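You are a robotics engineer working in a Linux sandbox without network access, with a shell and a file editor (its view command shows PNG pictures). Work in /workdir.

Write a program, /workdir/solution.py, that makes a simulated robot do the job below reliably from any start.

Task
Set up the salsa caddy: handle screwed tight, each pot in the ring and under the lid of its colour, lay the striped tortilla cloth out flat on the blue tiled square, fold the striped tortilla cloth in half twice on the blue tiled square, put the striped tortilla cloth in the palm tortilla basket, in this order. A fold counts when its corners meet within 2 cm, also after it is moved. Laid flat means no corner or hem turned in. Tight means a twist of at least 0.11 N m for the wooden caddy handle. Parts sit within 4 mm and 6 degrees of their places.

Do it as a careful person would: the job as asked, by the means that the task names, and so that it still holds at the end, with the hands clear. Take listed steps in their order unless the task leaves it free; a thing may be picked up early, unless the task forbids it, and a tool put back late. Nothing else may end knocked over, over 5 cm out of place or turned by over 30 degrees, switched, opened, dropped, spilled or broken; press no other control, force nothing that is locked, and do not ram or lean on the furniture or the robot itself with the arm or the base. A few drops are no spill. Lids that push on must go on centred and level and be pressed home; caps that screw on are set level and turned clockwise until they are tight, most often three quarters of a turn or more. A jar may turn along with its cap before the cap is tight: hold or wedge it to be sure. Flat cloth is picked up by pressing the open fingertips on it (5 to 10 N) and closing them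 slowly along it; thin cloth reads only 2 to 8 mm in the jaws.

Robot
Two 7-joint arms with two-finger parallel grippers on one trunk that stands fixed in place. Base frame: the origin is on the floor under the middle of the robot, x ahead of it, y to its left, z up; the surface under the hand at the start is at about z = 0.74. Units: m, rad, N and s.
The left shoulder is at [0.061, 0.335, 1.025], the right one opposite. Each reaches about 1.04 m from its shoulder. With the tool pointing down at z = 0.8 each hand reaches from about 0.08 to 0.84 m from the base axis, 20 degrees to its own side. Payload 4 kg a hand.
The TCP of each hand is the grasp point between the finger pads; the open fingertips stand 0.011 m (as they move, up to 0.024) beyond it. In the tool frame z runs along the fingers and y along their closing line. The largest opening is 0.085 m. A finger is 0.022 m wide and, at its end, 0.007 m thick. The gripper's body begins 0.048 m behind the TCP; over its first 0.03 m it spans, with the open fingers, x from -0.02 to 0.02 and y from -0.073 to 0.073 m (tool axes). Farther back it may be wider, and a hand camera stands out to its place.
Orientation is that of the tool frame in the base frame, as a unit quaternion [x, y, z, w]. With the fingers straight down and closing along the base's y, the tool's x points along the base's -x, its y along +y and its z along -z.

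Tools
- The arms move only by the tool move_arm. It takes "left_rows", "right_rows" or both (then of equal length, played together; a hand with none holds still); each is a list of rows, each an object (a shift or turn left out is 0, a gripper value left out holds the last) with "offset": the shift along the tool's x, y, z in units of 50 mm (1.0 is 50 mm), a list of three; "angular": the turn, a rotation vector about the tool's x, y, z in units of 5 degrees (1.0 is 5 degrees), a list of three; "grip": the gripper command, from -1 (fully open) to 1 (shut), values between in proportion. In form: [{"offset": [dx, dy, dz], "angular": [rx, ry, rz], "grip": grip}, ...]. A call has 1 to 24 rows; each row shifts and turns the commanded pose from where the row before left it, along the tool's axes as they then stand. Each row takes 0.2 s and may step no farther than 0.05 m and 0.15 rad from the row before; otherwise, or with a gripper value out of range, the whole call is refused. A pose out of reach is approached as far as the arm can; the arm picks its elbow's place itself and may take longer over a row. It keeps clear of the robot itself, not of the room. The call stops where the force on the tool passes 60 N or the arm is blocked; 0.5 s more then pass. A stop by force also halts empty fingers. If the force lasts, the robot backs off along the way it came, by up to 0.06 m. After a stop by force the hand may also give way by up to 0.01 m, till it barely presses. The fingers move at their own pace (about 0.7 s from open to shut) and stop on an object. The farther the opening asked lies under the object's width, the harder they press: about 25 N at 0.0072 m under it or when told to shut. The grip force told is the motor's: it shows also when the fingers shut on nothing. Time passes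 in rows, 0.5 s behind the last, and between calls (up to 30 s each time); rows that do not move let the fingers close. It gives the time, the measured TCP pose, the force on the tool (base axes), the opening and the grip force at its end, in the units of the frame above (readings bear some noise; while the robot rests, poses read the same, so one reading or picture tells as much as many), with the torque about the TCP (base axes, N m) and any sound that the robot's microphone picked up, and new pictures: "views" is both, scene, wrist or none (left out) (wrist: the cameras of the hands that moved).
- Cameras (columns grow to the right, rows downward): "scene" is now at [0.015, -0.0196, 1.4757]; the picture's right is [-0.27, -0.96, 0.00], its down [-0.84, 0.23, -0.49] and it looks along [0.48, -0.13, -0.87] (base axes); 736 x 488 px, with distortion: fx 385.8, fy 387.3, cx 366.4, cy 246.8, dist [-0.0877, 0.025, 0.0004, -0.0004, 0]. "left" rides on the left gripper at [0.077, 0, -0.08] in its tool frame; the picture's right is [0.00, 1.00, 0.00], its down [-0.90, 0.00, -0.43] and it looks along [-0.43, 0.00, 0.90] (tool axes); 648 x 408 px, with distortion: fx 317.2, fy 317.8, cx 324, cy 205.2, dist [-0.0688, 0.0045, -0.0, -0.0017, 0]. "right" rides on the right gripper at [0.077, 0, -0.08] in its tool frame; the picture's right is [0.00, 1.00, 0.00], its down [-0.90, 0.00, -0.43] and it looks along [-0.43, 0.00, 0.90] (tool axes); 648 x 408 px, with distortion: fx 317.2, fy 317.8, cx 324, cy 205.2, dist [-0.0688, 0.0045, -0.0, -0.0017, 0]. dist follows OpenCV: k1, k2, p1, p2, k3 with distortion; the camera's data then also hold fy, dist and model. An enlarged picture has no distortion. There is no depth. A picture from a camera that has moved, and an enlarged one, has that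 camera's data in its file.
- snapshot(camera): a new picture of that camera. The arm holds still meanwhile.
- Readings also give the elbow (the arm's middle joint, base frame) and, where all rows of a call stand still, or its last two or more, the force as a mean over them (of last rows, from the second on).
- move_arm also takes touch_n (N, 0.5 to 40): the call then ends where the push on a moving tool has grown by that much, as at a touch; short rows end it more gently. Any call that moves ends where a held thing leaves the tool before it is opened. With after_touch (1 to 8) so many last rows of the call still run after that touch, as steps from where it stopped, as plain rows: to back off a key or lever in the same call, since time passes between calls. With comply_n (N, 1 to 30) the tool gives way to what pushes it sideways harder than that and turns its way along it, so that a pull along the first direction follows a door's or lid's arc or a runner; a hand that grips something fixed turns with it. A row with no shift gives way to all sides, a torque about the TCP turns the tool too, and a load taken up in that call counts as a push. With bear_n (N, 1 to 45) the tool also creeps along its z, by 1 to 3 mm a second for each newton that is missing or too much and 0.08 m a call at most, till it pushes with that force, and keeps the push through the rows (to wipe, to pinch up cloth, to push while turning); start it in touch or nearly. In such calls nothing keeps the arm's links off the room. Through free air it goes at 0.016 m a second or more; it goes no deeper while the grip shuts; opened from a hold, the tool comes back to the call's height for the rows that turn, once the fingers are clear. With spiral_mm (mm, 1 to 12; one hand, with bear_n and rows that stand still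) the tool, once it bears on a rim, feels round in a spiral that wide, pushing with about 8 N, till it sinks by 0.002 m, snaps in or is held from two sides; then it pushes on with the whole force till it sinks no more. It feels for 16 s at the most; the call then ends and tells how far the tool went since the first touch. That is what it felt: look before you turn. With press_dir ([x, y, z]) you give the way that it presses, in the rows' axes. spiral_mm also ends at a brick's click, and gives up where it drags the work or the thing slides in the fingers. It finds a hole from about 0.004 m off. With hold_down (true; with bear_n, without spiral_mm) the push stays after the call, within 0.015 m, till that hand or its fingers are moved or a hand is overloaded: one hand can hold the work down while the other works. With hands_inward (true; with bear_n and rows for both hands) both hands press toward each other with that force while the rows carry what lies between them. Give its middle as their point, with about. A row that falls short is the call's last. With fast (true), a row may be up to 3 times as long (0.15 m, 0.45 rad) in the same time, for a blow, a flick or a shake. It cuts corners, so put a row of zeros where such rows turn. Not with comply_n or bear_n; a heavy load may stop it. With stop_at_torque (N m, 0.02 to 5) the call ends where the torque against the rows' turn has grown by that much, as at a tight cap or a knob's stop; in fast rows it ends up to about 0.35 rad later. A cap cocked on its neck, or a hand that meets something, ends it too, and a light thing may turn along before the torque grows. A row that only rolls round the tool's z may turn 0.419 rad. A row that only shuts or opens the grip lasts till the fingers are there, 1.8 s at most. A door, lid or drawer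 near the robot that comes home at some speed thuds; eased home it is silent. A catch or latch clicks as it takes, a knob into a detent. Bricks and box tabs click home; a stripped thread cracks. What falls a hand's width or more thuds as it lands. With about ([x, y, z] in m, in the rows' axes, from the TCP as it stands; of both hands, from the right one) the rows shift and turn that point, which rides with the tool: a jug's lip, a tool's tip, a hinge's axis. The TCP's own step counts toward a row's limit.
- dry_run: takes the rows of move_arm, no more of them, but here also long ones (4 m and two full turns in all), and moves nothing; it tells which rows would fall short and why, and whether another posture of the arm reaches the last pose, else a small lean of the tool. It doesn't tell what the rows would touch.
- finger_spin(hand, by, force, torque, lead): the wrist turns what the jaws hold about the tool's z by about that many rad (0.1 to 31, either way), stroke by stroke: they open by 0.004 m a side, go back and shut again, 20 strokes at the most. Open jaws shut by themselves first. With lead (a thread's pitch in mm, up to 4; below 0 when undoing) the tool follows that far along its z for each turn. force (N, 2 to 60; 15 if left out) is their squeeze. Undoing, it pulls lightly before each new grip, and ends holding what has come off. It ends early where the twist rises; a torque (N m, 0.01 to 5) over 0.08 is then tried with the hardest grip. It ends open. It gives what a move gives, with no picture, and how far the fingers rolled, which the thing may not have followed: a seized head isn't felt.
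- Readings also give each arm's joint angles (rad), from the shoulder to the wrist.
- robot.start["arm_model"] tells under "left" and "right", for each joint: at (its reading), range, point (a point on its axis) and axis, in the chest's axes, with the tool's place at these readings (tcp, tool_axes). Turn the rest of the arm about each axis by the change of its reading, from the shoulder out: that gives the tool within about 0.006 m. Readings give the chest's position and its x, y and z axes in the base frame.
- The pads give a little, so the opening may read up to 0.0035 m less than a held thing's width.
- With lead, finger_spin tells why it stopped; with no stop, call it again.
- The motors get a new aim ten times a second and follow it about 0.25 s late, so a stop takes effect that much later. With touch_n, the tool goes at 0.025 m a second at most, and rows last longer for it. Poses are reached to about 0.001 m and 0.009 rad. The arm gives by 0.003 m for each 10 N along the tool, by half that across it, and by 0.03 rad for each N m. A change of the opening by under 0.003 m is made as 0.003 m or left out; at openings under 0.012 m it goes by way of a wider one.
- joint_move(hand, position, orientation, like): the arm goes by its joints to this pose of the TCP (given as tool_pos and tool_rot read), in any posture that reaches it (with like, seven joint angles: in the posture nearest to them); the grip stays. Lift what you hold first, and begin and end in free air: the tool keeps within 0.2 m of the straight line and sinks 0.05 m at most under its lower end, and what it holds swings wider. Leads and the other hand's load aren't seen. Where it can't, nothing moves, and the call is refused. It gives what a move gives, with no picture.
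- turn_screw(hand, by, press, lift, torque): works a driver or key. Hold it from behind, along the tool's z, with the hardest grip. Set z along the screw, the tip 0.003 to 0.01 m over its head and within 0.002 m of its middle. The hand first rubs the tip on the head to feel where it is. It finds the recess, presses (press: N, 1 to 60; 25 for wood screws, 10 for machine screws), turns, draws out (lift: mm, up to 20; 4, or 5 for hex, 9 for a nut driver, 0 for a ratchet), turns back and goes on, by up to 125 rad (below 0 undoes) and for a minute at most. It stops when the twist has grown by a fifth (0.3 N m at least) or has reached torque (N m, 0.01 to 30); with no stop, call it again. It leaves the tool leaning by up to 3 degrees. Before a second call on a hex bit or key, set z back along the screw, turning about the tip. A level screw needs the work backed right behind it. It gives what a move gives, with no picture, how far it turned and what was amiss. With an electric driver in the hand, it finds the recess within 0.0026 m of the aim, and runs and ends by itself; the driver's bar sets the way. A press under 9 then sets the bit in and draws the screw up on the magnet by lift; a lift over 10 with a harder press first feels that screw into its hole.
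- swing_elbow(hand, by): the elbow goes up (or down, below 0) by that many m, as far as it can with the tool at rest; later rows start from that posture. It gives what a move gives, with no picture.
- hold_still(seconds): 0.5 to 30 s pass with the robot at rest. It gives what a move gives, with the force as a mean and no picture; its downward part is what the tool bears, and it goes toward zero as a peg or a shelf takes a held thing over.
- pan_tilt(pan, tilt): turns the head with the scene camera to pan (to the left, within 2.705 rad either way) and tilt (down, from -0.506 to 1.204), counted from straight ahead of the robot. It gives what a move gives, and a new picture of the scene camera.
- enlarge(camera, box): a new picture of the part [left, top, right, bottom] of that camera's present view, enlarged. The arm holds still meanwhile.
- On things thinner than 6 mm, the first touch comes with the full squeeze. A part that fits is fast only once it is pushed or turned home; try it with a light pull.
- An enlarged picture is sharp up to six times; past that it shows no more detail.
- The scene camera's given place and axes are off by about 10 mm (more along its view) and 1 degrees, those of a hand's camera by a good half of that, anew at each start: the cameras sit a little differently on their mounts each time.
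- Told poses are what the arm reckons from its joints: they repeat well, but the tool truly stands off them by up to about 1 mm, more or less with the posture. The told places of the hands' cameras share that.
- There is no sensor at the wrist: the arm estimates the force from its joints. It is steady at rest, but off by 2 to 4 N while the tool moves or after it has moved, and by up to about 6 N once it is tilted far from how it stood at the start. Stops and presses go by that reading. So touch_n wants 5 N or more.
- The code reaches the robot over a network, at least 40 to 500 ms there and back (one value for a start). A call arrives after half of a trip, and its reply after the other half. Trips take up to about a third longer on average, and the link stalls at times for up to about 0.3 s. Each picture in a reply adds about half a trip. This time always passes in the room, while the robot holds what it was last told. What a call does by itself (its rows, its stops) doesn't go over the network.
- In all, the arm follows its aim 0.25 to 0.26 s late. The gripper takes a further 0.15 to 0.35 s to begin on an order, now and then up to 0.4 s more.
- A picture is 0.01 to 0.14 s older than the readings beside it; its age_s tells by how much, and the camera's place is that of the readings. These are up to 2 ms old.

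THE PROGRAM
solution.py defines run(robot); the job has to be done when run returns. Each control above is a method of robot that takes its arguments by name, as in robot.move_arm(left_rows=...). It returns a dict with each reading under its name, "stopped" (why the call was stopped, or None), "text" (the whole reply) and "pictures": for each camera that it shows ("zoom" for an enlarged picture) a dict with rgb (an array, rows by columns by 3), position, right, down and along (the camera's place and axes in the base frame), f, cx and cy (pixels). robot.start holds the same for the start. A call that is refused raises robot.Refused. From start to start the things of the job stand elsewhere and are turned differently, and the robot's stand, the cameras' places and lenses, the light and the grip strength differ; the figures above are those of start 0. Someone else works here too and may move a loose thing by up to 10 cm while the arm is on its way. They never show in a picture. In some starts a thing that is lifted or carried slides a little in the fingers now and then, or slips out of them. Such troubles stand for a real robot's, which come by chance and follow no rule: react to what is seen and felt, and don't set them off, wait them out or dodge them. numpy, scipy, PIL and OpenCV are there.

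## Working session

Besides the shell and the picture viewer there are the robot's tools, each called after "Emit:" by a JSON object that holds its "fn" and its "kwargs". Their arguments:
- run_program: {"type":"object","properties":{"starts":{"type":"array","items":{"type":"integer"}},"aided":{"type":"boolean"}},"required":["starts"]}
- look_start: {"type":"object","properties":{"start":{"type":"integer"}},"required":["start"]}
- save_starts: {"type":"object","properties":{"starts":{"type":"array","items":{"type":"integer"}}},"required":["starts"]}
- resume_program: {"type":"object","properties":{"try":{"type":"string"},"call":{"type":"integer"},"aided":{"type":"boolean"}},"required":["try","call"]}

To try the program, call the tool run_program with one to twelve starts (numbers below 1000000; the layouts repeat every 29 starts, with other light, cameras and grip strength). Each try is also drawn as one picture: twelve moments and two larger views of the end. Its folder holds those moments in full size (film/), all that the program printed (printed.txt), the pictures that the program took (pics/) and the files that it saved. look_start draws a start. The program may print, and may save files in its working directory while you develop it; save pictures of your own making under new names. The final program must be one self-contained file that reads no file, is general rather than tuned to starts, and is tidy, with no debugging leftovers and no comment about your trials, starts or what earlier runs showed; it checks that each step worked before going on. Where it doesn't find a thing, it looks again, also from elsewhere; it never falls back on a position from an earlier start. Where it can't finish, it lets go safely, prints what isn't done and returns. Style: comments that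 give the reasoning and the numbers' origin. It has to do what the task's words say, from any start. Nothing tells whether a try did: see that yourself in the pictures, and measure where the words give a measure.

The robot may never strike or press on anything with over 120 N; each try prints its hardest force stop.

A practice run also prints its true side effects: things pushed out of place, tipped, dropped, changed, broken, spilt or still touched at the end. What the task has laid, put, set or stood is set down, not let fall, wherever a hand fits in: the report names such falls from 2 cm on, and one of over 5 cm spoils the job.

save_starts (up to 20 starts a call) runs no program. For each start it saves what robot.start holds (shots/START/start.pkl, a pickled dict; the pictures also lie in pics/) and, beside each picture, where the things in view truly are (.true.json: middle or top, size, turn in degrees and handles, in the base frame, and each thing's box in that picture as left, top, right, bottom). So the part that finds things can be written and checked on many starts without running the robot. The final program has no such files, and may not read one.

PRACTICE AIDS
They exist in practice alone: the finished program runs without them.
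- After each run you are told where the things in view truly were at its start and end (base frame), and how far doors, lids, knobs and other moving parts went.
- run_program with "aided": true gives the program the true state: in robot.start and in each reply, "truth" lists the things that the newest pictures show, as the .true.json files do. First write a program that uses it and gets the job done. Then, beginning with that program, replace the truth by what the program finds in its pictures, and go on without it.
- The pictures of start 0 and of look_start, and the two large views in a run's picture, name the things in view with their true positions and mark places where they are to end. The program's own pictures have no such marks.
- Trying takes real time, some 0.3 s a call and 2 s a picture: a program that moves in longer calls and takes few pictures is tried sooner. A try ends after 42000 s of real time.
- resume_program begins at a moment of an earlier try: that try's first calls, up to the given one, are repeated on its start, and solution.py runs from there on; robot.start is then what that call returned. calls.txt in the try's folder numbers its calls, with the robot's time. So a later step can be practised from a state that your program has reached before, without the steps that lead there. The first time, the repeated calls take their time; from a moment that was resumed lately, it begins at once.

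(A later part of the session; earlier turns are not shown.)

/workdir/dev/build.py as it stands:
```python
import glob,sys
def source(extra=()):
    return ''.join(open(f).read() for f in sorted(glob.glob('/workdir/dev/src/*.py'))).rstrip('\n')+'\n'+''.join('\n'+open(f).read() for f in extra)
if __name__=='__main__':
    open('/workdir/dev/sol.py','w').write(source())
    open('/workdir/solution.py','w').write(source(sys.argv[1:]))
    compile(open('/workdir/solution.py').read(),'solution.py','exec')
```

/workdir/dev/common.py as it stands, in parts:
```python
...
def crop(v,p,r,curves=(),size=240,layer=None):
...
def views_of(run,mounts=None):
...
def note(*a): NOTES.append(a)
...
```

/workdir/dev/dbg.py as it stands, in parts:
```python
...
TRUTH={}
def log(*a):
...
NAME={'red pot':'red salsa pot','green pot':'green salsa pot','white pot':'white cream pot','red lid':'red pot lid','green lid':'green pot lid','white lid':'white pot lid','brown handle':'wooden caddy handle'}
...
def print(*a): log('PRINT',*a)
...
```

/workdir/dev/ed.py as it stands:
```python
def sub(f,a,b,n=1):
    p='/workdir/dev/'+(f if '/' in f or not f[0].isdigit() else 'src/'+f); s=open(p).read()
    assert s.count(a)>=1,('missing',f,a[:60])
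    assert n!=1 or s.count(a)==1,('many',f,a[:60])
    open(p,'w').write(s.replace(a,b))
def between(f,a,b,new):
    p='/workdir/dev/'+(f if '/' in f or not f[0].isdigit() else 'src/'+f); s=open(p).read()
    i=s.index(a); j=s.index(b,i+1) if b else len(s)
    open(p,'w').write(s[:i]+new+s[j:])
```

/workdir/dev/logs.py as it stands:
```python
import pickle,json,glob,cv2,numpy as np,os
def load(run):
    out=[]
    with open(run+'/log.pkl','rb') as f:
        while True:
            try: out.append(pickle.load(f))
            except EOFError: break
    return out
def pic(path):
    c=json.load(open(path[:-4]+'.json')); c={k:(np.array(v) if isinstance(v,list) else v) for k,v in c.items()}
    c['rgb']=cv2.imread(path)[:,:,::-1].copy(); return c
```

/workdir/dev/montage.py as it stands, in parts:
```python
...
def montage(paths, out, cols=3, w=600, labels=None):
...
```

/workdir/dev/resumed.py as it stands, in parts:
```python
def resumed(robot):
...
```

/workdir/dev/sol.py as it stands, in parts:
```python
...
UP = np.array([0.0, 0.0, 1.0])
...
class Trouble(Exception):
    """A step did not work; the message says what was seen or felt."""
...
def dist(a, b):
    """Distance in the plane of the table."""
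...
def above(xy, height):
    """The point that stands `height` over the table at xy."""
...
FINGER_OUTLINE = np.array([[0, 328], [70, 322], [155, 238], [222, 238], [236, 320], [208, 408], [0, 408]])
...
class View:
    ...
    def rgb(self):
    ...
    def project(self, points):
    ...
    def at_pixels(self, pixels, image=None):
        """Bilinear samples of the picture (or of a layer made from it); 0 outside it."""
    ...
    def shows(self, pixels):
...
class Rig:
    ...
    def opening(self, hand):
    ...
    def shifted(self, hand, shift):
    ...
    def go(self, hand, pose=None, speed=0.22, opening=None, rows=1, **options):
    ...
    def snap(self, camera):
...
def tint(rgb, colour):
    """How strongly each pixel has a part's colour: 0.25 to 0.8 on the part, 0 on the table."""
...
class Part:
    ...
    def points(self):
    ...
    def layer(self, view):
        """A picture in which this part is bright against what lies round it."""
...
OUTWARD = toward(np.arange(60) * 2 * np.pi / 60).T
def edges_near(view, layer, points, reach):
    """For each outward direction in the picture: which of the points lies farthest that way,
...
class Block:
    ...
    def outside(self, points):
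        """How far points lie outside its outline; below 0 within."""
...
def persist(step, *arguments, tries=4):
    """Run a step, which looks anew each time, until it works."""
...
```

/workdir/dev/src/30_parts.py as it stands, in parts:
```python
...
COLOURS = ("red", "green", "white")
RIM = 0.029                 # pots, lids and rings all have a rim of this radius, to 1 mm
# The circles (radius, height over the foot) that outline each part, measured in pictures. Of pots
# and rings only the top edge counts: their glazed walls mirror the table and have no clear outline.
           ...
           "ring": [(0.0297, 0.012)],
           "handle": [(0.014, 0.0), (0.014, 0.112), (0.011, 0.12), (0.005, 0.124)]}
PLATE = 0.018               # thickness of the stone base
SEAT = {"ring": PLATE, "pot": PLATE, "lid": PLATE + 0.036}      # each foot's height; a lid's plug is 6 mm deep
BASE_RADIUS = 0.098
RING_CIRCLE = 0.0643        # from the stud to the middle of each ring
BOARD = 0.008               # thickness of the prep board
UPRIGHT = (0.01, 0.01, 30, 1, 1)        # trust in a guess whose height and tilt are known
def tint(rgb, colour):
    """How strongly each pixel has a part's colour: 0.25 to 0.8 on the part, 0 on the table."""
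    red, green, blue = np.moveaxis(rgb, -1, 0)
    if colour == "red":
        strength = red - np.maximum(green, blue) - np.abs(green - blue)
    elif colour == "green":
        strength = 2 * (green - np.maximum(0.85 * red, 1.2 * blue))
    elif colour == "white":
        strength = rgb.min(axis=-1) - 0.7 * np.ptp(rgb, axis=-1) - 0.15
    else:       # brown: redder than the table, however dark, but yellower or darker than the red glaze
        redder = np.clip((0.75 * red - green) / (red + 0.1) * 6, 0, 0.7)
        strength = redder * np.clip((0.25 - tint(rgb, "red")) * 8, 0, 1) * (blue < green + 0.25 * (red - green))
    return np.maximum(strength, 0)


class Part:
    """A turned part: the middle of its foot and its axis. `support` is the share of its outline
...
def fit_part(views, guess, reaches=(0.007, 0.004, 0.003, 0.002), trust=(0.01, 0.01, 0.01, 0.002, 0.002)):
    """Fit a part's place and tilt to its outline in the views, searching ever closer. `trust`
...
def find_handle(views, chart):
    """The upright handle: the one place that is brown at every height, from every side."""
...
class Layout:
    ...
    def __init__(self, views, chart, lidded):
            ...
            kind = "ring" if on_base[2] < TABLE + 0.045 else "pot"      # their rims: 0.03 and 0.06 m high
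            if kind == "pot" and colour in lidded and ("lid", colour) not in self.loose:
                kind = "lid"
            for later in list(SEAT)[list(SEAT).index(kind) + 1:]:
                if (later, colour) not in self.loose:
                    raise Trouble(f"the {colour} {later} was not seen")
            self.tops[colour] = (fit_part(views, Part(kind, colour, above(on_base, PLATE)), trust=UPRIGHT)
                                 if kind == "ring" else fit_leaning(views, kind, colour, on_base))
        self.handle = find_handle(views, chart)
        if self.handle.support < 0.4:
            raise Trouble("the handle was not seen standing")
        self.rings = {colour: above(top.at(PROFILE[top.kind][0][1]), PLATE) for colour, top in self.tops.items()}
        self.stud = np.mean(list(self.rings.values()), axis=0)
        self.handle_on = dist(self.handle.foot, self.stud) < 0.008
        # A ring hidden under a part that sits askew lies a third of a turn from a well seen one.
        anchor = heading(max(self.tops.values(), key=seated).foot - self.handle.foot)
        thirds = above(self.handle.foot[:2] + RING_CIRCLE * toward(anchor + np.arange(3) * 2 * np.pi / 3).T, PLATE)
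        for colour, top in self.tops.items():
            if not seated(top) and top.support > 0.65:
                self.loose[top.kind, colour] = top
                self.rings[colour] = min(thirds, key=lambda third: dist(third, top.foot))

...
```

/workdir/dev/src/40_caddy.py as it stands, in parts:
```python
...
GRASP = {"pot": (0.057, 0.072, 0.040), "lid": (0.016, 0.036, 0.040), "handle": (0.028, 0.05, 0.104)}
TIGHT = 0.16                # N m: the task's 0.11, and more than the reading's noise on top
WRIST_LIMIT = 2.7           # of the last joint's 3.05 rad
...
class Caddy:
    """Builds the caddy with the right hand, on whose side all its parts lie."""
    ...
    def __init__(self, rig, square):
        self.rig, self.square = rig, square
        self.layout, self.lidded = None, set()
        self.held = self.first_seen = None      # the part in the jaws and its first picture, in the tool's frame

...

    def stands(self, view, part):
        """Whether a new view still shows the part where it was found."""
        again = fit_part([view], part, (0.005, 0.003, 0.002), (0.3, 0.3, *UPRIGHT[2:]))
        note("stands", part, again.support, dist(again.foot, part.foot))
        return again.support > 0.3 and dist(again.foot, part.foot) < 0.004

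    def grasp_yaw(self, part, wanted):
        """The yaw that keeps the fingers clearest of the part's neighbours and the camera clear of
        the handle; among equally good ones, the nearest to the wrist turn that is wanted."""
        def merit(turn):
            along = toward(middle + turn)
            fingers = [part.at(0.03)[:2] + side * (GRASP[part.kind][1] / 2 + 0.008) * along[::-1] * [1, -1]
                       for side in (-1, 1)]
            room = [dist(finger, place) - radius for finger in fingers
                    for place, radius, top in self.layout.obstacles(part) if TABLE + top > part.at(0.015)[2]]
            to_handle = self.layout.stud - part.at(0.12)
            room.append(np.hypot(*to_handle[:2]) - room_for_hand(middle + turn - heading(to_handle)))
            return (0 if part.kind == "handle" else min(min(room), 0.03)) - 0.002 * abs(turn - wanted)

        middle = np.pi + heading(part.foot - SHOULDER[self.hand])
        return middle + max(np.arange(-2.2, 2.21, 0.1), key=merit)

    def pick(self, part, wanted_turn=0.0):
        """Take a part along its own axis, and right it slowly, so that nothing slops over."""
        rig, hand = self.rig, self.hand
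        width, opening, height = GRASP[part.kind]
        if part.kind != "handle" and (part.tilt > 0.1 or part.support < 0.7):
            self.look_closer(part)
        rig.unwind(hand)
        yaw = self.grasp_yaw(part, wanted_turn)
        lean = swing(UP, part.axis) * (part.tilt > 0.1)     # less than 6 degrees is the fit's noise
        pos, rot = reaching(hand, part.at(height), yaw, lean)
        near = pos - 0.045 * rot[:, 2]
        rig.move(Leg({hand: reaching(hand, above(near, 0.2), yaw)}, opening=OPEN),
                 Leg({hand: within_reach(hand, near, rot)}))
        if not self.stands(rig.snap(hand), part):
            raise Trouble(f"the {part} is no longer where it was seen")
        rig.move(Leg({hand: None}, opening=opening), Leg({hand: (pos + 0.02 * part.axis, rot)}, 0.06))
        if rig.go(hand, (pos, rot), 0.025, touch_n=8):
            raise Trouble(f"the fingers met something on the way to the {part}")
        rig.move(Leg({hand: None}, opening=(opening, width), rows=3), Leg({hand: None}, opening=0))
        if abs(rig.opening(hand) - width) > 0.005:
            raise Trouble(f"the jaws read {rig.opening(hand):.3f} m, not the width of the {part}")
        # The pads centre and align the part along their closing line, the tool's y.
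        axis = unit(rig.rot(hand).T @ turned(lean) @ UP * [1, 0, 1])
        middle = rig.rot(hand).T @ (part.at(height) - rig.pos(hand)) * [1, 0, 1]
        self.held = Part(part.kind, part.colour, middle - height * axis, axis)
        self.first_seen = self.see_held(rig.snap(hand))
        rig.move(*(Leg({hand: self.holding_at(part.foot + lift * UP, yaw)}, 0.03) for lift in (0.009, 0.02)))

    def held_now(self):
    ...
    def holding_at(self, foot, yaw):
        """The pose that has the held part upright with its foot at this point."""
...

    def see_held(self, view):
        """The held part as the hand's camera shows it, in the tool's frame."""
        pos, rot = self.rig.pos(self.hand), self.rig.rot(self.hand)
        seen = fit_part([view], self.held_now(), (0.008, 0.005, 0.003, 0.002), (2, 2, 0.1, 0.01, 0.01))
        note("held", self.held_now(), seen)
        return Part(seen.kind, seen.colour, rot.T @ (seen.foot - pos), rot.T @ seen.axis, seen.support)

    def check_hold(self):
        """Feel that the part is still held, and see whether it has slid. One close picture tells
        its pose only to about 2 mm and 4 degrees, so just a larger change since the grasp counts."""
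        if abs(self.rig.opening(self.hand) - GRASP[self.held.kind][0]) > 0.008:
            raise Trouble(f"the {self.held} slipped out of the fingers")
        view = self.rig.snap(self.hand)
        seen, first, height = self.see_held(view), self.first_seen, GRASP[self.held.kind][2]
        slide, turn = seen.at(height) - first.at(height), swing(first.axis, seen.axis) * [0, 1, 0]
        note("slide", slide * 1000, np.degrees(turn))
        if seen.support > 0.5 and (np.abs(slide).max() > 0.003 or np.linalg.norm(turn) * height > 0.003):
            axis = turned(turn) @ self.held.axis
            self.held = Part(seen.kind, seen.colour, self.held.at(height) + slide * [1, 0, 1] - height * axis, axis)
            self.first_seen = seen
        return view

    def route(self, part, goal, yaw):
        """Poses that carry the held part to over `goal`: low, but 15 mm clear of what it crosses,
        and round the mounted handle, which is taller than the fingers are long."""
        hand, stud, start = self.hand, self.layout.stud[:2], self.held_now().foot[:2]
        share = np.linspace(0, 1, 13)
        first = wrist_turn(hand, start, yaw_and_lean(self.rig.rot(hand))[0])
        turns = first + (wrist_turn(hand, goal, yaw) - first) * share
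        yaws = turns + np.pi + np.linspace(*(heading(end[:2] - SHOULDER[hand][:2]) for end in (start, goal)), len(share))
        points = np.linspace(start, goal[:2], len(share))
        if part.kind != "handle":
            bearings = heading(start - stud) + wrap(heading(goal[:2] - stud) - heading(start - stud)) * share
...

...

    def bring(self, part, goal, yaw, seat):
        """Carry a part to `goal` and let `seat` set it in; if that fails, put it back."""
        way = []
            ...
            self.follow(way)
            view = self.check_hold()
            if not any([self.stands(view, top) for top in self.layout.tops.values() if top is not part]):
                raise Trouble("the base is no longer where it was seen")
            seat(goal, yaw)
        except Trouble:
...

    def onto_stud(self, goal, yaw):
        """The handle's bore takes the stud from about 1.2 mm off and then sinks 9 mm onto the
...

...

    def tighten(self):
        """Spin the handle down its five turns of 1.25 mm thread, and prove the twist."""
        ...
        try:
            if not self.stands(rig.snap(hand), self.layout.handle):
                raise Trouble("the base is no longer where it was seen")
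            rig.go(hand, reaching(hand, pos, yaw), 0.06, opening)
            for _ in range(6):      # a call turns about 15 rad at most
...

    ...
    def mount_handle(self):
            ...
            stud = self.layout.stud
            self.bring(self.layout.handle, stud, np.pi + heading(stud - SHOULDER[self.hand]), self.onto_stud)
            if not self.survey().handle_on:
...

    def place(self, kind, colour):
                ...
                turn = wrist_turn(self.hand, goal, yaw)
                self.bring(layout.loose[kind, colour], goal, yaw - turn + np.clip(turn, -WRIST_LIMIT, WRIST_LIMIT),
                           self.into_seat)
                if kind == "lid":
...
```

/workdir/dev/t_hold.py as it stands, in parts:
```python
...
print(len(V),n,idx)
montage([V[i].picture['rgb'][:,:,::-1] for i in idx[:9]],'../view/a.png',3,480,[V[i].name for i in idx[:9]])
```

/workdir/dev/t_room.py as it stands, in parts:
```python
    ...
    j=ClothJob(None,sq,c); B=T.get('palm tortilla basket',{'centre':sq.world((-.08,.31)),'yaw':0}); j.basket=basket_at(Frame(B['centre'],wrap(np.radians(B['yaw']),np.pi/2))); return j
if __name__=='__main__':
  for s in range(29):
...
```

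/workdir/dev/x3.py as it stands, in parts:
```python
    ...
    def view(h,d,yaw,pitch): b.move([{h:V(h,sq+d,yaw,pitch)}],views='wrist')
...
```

View /workdir/view/a.png

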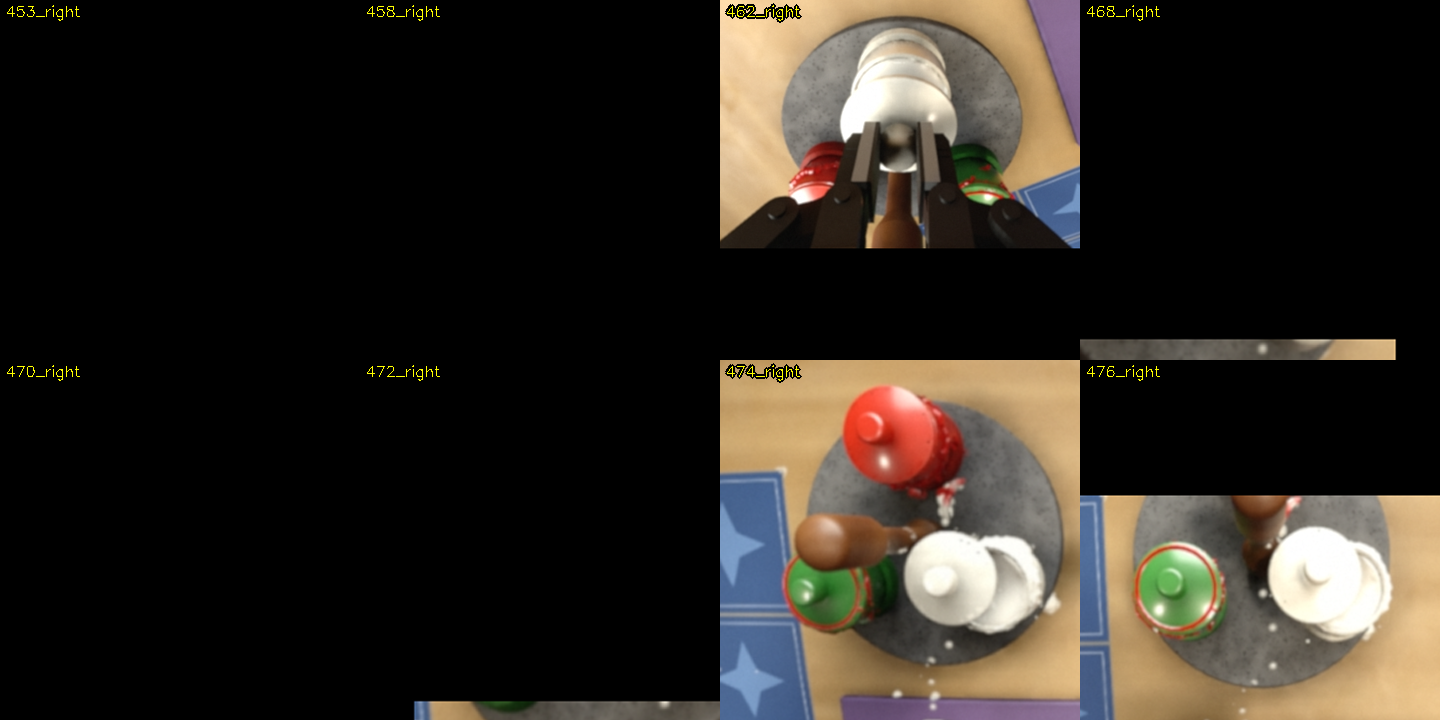

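```bash
cd /workdir/dev && cat > t.py <<'E'
from ed import *
sub('30_parts.py','''           "handle": [(0.014, 0.0), (0.014, 0.112), (0.011, 0.12), (0.005, 0.124)]}
PLATE = 0.018               # thickness of the stone base
''','''           "base": [(BASE_RADIUS, 0.002), (BASE_RADIUS, PLATE)],
           "handle": [(0.014, 0.0), (0.014, 0.112), (0.011, 0.12), (0.005, 0.124)]}
''')
sub('30_parts.py','''BASE_RADIUS = 0.098
''','')
sub('30_parts.py','''# The circles (radius''','''BASE_RADIUS = 0.098
PLATE = 0.018               # thickness of the stone base
# The circles (radius''')
sub('30_parts.py','''    else:       # brown''','''    elif colour == "grey":
        strength = 0.6 - 1.5 * np.ptp(rgb, axis=-1) / (rgb.max(axis=-1) + 0.05)
    else:       # brown''')
sub('30_parts.py','''        self.handle = find_handle(views, chart)
        if self.handle.support < 0.4:
            raise Trouble("the handle was not seen standing")
''','''        self.handle = find_handle(views, chart)
''')
sub('30_parts.py','''        self.handle_on = dist(self.handle.foot, self.stud) < 0.008
''','''        self.base = Part("base", "grey", above(self.stud, 0))
        self.handle_on = dist(self.handle.foot, self.stud) < 0.008
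        if not self.handle_on and self.handle.support < 0.3:
            raise Trouble("the handle was not seen standing")
''')
sub('40_caddy.py','''        self.held = self.first_seen = None      # the part in the jaws and its first picture, in the tool's frame''','''        self.held = None        # the part in the jaws, in the tool's frame''')
sub('40_caddy.py','''        self.first_seen = self.see_held(rig.snap(hand))
''','')
between('40_caddy.py','    def see_held','    def route','''    def check_hold(self):
        if abs(self.rig.opening(self.hand) - GRASP[self.held.kind][0]) > 0.008:
            raise Trouble(f"the {self.held} slipped out of the fingers")

''')
sub('40_caddy.py','''            view = self.check_hold()
            if not any([self.stands(view, top) for top in self.layout.tops.values() if top is not part]):
                raise Trouble("the base is no longer where it was seen")
''','''            self.check_hold()
            self.confirm(self.layout.base)
''')
between('40_caddy.py','    def stands','    def grasp_yaw','''    def confirm(self, part):
        """Make sure by a new picture that nobody has moved the part since it was found."""
        again = fit_part([self.rig.snap(self.hand)], part, (0.005, 0.003, 0.002), (0.3, 0.3, *UPRIGHT[2:]))
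        note("stands", part, again.support, dist(again.foot, part.foot))
        if again.support < 0.3 or dist(again.foot, part.foot) > 0.004:
            raise Trouble(f"the {part} is no longer where it was seen")

''')
sub('40_caddy.py','''        if not self.stands(rig.snap(hand), part):
            raise Trouble(f"the {part} is no longer where it was seen")
''','''        self.confirm(part)
''')
sub('40_caddy.py','''            if not self.stands(rig.snap(hand), self.layout.handle):
                raise Trouble("the base is no longer where it was seen")
''','''            self.confirm(self.layout.base)
''')
E
python3 t.py; python3 build.py; cat > t_base.py <<'E'
from common import *
import re
for run in sorted(glob.glob('/workdir/runs/028_*')):
    V=views_of(run); n=0; out=[]
    L={}
    with open(run+'/log.pkl','rb') as f:
        while True:
            try: k,name,r=pickle.load(f)
            except EOFError: break
            L[k]=r
    T={}; last=0
    for l in open(run+'/out.txt'):
        m=re.match(r'\s+#(\d+) (snapshot|enlarge|pan_tilt)',l)
        if m:
            n+=1
            for x in L[int(m[1])].get('truth') or []: T[x['name']]=x
        if l.startswith('NOTE slide') or (l.startswith('NOTE stands brown') and out):
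            c=np.array(T['stone caddy base']['centre']); res=[]
            for d in ((0,0),(.007,0),(0,.007),(-.015,.01)):
                b=Part('base','grey',above(c[:2]+d,0))
                a=fit_part([V[n-1]],b,(0.005,0.003,0.002),(0.3,0.3,*UPRIGHT[2:])); res.append((a.support,dist(a.foot,b.foot)*1e3))
            out.append('%.2f/%.1f%s'%(*res[0],''.join('!' for s,d in res[1:] if s>.3 and d<4)))
    print(run[-7:],*out[:16])
E
python3 t_base.py
```

```text
start60 0.54/1.1 0.60/1.5 0.38/2.3 0.00/0.0 0.55/2.5 0.50/2.8 0.62/3.1 0.65/2.3 0.67/2.9
start63 0.50/2.6 0.47/2.6 0.73/2.1 0.52/2.1 0.00/0.0 0.00/0.0 0.00/0.0 0.00/0.0 0.00/0.0 0.00/0.0 0.68/2.2 0.60/1.3! 0.61/2.1 0.69/2.5 0.72/1.7 0.70/2.3
start65 0.52/0.8 0.57/0.7 0.28/2.1 0.56/0.9 0.52/1.4 0.46/2.1 0.66/0.6 0.63/1.6
start66 0.45/1.1 0.49/1.3 0.56/2.2 0.44/1.3! 0.62/1.6 0.55/1.6 0.55/1.4 0.55/1.6 0.60/1.3 0.62/1.6 0.62/2.1 0.55/2.2 0.60/2.2 0.55/2.1 0.47/2.1 0.55/2.1
start67 0.52/1.3 0.52/1.1! 0.49/2.1 0.51/0.8 0.47/2.1 0.56/2.5 0.63/1.1 0.70/2.1
start72 0.62/1.5 0.56/1.3 0.45/2.6 0.37/2.5 0.38/3.0 0.42/2.5 0.42/2.4 0.38/2.7 0.44/2.5 0.39/2.7 0.44/2.6 0.54/1.5 0.55/1.7 0.69/2.1 0.69/2.0 0.80/2.3
start73 0.67/0.7 0.71/0.6 0.50/1.5! 0.55/0.9 0.60/2.0 0.00/0.0 0.00/0.0 0.00/0.0 0.00/0.0 0.00/0.0 0.00/0.0 0.00/0.0 0.58/1.9 0.62/1.6 0.55/1.6 0.47/1.7
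start74 0.50/1.4 0.42/1.2 0.43/1.5 0.00/0.0 0.00/0.0 0.00/0.0 0.00/0.0 0.00/0.0 0.00/0.0 0.00/0.0 0.52/1.0 0.00/0.0 0.00/0.0 0.00/0.0 0.00/0.0 0.00/0.0
start76 0.46/1.6 0.53/1.9 0.68/1.5 0.43/2.3! 0.44/2.1 0.70/1.5 0.56/3.2 0.63/2.2!
start82 0.46/1.3 0.47/1.6 0.51/1.4
start85 0.57/0.5 0.57/0.9 0.59/1.7 0.46/1.9! 0.54/1.3 0.69/1.9 0.56/1.6 0.63/1.3
start86 0.48/1.0 0.53/1.3 0.53/1.3 0.40/1.4 0.42/1.4 0.58/1.2 0.52/1.1 0.54/1.5 0.59/1.3
```

```bash
cd /workdir/dev && cat > t_base2.py <<'E'
from common import *
import re
def holds(run):
    V=views_of(run); n=0; L={}
    with open(run+'/log.pkl','rb') as f:
        while True:
            try: k,name,r=pickle.load(f)
            except EOFError: break
            L[k]=r
    T={}; prev=''
    for l in open(run+'/out.txt'):
        m=re.match(r'\s+#(\d+) (snapshot|enlarge|pan_tilt)',l)
        if m:
            n+=1
            for x in L[int(m[1])].get('truth') or []: T[x['name']]=x
        if l.startswith('NOTE stands') and (prev.startswith('NOTE slide') or 'grey' in l): yield V[n-1],dict(T)
        prev=l
if __name__=='__main__':
  ims=[]
  for s,k in ((65,2),(60,1),(72,2),(76,5)):
    v,T=list(holds(f'/workdir/runs/028_start{s}'))[k]; c=np.array(T['stone caddy base']['centre']); print(T['stone caddy base'])
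    b=Part('base','grey',above(c,0)); far,found,w=edges_near(v,b.layer(v),b.points(),8)
    ims+= [crop(v,c,.13,[(b.points()[far],(0,0,255))],400),crop(v,c,.13,[(b.points()[far][np.isfinite(w)],(0,0,255))],400,b.layer(v))]
  montage(ims,'../view/a.png',4,400)
E
python3 t_base2.py
```

```text
{'name': 'stone caddy base', 'centre': [0.635, -0.27, 0.756], 'size': [0.196, 0.196, 0.032], 'yaw': -90.0, 'tilt': 0, 'foot_top_z': [0.74, 0.772]}
{'name': 'stone caddy base', 'centre': [0.68, -0.244, 0.756], 'size': [0.196, 0.196, 0.032], 'yaw': -95.0, 'tilt': 0, 'foot_top_z': [0.74, 0.772]}
{'name': 'stone caddy base', 'centre': [0.559, -0.263, 0.756], 'size': [0.196, 0.196, 0.032], 'yaw': -84.0, 'tilt': 0, 'foot_top_z': [0.74, 0.772]}
{'name': 'stone caddy base', 'centre': [0.65, -0.379, 0.756], 'size': [0.196, 0.196, 0.032], 'yaw': 92.0, 'tilt': 0, 'foot_top_z': [0.74, 0.772]}
```

View /workdir/view/a.png

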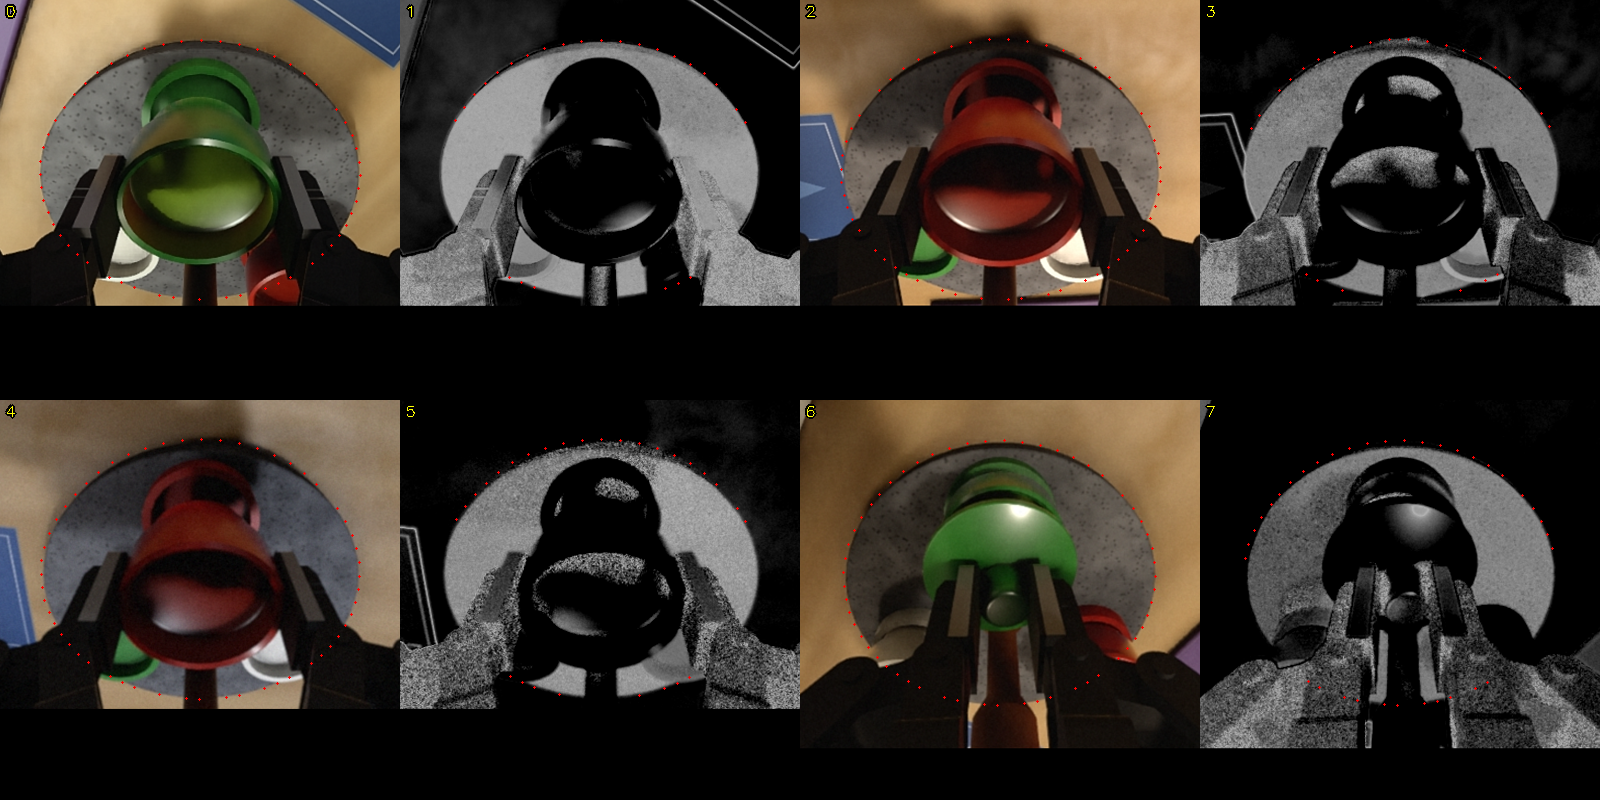

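```bash
cd /workdir/dev && cat > t.py <<'E'
from t_base2 import *
def share(view,stud):
    inner,outer=(view.project(above(stud[:2]+(BASE_RADIUS+m)*OUTWARD,PLATE)) for m in (-0.006,0.009))
    grey=cv2.GaussianBlur(tint(cv2.GaussianBlur(view.rgb,(0,0),1.5),'grey'),(0,0),.1)
    clear=view.shows(outer)&(outer[:,1]<235)
    return np.mean((view.at_pixels(inner,grey)-view.at_pixels(outer,grey))[clear]>0.1)
for run in sorted(glob.glob('/workdir/runs/028_*')):
    out=[]
    for v,T in holds(run):
        c=np.array(T['stone caddy base']['centre'])[:2]
        out.append('%.2f/%.2f/%.2f'%(min(share(v,c+.0015*d) for d in OUTWARD[::15]),max(share(v,c+.012*d) for d in OUTWARD[::15]),max(share(v,c+.025*d) for d in OUTWARD[::15])))
    print(run[-7:],*out[:9])
E
python3 t.py
```

```text
start60 0.77/0.68/0.44 0.80/0.56/0.20 0.81/0.55/0.25 0.90/0.68/0.44 0.88/0.62/0.26 0.84/0.52/0.30 1.00/0.59/0.30
start63 0.91/0.82/0.41 0.82/0.55/0.14 0.82/0.55/0.14 0.86/0.52/0.32 0.95/0.61/0.30 0.88/0.61/0.12 0.88/0.57/0.26 1.00/0.61/0.29
start65 0.79/0.68/0.39 0.84/0.55/0.21 0.84/0.57/0.30 0.89/0.62/0.35 0.87/0.57/0.17 0.87/0.56/0.32 1.00/0.62/0.32
start66 0.83/0.66/0.33 0.86/0.62/0.14 0.86/0.59/0.26 1.00/0.55/0.28 1.00/0.65/0.33 1.00/0.65/0.29
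start67 0.89/0.64/0.41 0.85/0.74/0.27 0.84/0.65/0.33 1.00/0.62/0.36 0.87/0.74/0.28 0.87/0.62/0.33 1.00/0.56/0.27
start72 0.82/0.73/0.38 0.86/0.62/0.19 0.86/0.62/0.19 0.86/0.59/0.33 0.90/0.64/0.35 0.88/0.62/0.19 0.87/0.52/0.37 1.00/0.60/0.32
start73 0.91/0.75/0.43 0.81/0.65/0.17 0.85/0.57/0.41 1.00/0.70/0.30 1.00/0.70/0.30 0.84/0.54/0.30 0.88/0.56/0.40 1.00/0.61/0.27
start74 0.81/0.65/0.37 0.84/0.63/0.21 0.84/0.58/0.26 0.84/0.55/0.21 0.84/0.58/0.26
start76 0.88/0.63/0.34 0.83/0.52/0.16 0.86/0.52/0.32 1.00/0.75/0.32 0.83/0.52/0.20 0.88/0.48/0.35 1.00/0.70/0.32
start82 0.82/0.64/0.29 0.79/0.60/0.24
start85 0.85/0.68/0.42 0.86/0.62/0.23 0.86/0.48/0.44 0.95/0.61/0.37 0.88/0.52/0.16 0.88/0.52/0.33 1.00/0.54/0.35
start86 0.87/0.72/0.38 0.84/0.63/0.21 0.84/0.57/0.35 0.95/0.65/0.41 0.87/0.61/0.17 0.85/0.65/0.20 0.87/0.57/0.30 1.00/0.58/0.33
```

```bash
cd /workdir/dev && cat > t.py <<'E'
from ed import *
sub('30_parts.py','''           "base": [(BASE_RADIUS, 0.002), (BASE_RADIUS, PLATE)],
''','')
sub('30_parts.py','''        self.base = Part("base", "grey", above(self.stud, 0))
''','')
sub('40_caddy.py','self.confirm(self.layout.base)','self.confirm_base()',2)
sub('40_caddy.py','''    def grasp_yaw''','''    def confirm_base(self):
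        """The same for the base, whose rings the hand hides: there must be stone just inside its
        edge and none just outside. That holds on 0.8 of it, or on under 0.45 if it is 25 mm off."""
        view = self.rig.snap(self.hand)
        grey = tint(cv2.GaussianBlur(view.rgb, (0, 0), 1.5), "grey")
        inner, outer = (view.project(above(self.layout.stud[:2] + (BASE_RADIUS + margin) * OUTWARD, PLATE))
                        for margin in (-0.006, 0.009))
        clear = view.shows(outer) & (outer[:, 1] < FINGER_OUTLINE[:, 1].min())
        borne_out = clear & (view.at_pixels(inner, grey) > view.at_pixels(outer, grey) + 0.1)
        note("base", borne_out.sum(), clear.sum())
        if borne_out.sum() <= 0.58 * clear.sum():
            raise Trouble("the base is no longer where it was seen")

    def grasp_yaw''')
between('40_caddy.py','    def onto_stud','    def tighten','''    def push_home(self, foot, yaw):
        """Press a lid on in one stroke, since the plug of one that creeps shut wells the salsa out
        round it. The arm gives by the last 6 mm, which makes 20 N. Returns how high it stopped."""
        self.rig.go(self.hand, self.holding_at(foot - 0.006 * UP, yaw), 0.12)
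        return self.held_now().foot[2] - foot[2]

    def set_in(self, goal, yaw):
        """Set the held part in at the aim or, if it lands on an edge there, on circles round it."""
        kind = self.held.kind
        for offset in [(0, 0), *0.0018 * OUTWARD[::10], *0.0033 * OUTWARD[::5]][:None if kind == "handle" else 7]:
            aim = goal + [*offset, 0]
            self.rig.go(self.hand, self.holding_at(aim + 0.018 * UP, yaw), 0.05)
            gap = (self.push_home if kind == "lid" else self.lower)(aim, yaw)
            note("seat", self.held, offset, gap)
            if gap < SUNK[kind]:
                return
            self.rig.go(self.hand, self.rig.shifted(self.hand, 0.013 * UP))
            self.check_hold()
        raise Trouble(f"the {self.held} did not go into its seat")

''')
sub('40_caddy.py','''TIGHT = 0.16 ''','''# How far over its seat a part may stop and yet have gone in. The handle's bore takes the stud from
# 1.2 mm off and sinks from 14 to 5 mm, where the thread begins; rims stop a pot at 12, a lid at 6 mm.
SUNK = {"handle": 0.009, "pot": 0.003, "lid": 0.003}
TIGHT = 0.16 ''')
sub('40_caddy.py','''    def bring(self, part, goal, yaw, seat):
        """Carry a part to `goal` and let `seat` set it in; if that fails, put it back."""''','''    def bring(self, part, goal, yaw):
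        """Carry a part to `goal` and set it in. If that fails, as when it has slid in the fingers,
        put it back."""''')
sub('40_caddy.py','            seat(goal, yaw)','            self.set_in(goal, yaw)')
sub('40_caddy.py',', self.onto_stud)',')')
sub('40_caddy.py','''WRIST_LIMIT),
                           self.into_seat)''','WRIST_LIMIT))')
E
python3 t.py; cat > y5.py <<'E'
def run(robot):
    rig,sq=resumed(robot)
    try:
        caddy=Caddy(rig,sq)
        for colour in COLOURS: persist(caddy.place,'lid',colour,tries=2)
    except Exception: log(_tb.format_exc())
    for n in ['stone caddy base',*NAME.values()]: log('END',n,TRUTH[n]['centre'],TRUTH[n]['tilt'],TRUTH[n]['foot_top_z'])
E
python3 build.py dbg.py resumed.py y5.py; sed -n '/^  #17[0-6] /p' ../runs/028_start85/out.txt | cut -c1-150
```

```text
  #170 snapshot right
  #171 move_arm t=487.7 real=604  r[4] p=[0.5413, -0.1698, 0.9739] F=[1.6, -0.9, -0.1] Mz=-0.22 o=0.0851 g=0.1 q7=-0.278 e=[0.192, -0.2412, 1.4141]  
  #172 snapshot right
  #173 move_arm t=490.4 real=607  r[4] p=[0.6293, -0.0298, 0.9726] F=[1.1, 1.1, 0.7] Mz=-0.3 o=0.0851 g=0.1 q7=-0.435 e=[0.275, -0.156, 1.3422]  
  #174 snapshot right
  #175 move_arm t=500.6 real=620  r[20] p=[0.4203, -0.3604, 0.8323] F=[3.0, -1.3, 1.6] Mz=-0.31 o=0.0851 g=0.0 q7=2.136 e=[0.2441, -0.362, 1.402]  
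  #176 snapshot right
```

Emit:
{"fn": "resume_program", "kwargs": {"try": "028_start85", "call": 174, "aided": true}}

```text
start 85: the program ran to its end; ended at 634 s after 66 calls; force stops 0; side effects: spilled 27 ml or g; something was spilt; picture: runs/035_start85/film.png
truly, at the start (base frame, m): stone caddy base middle [0.68, -0.072, 0.756], turned 96.0 degrees; red salsa pot middle [0.515, -0.111, 0.769], turned -90.0 degrees; red pot lid middle [0.42, -0.361, 0.763], turned -171.0 degrees; green salsa pot middle [0.515, -0.189, 0.769], turned -90.0 degrees; green pot lid middle [0.435, -0.267, 0.763], turned -90.0 degrees; white cream pot middle [0.566, -0.276, 0.766], turned 142.0 degrees; white pot lid middle [0.424, -0.057, 0.759], turned -80.0 degrees; wooden caddy handle middle [0.505, -0.345, 0.81], turned -90.0 degrees; striped tortilla cloth middle [0.807, 0.51, 0.759], its own corners [[0.893, 0.436, 0.745], [0.862, 0.518, 0.741], [0.799, 0.525, 0.777], [0.853, 0.456, 0.788]], 20% lying open; blue tiled square top [0.565, 0.13, 0.74], turned 90.0 degrees; tortilla basket top [0.497, 0.453, 0.745], turned -94.0 degrees; purple prep board middle [0.475, -0.225, 0.744], turned -90.0 degrees; palm tortilla basket middle [0.497, 0.453, 0.76], turned -94.0 degrees; caddy leaflet middle [0.929, -0.037, 0.873], turned -94.0 degrees
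truly, at the end (base frame, m): stone caddy base middle [0.681, -0.117, 0.756], turned 96.0 degrees; red salsa pot middle [0.621, -0.123, 0.787], turned -68.0 degrees; red pot lid middle [0.559, -0.124, 0.762], turned -140.0 degrees; green salsa pot middle [0.718, -0.169, 0.779], turned -93.0 degrees; green pot lid middle [0.435, -0.267, 0.763], turned -90.0 degrees; white cream pot middle [0.707, -0.058, 0.779], turned 160.0 degrees; white pot lid middle [0.424, -0.057, 0.759], turned -80.0 degrees; wooden caddy handle middle [0.681, -0.117, 0.82], turned -60.0 degrees; striped tortilla cloth middle [0.807, 0.51, 0.759], its own corners [[0.893, 0.436, 0.745], [0.862, 0.518, 0.741], [0.799, 0.525, 0.777], [0.853, 0.456, 0.788]], 20% lying open; blue tiled square top [0.565, 0.13, 0.74], turned 90.0 degrees; tortilla basket top [0.497, 0.453, 0.745], turned -94.0 degrees; purple prep board middle [0.475, -0.225, 0.744], turned -90.0 degrees; palm tortilla basket middle [0.497, 0.453, 0.76], turned -94.0 degrees; caddy leaflet middle [0.929, -0.037, 0.873], turned -94.0 degrees
```

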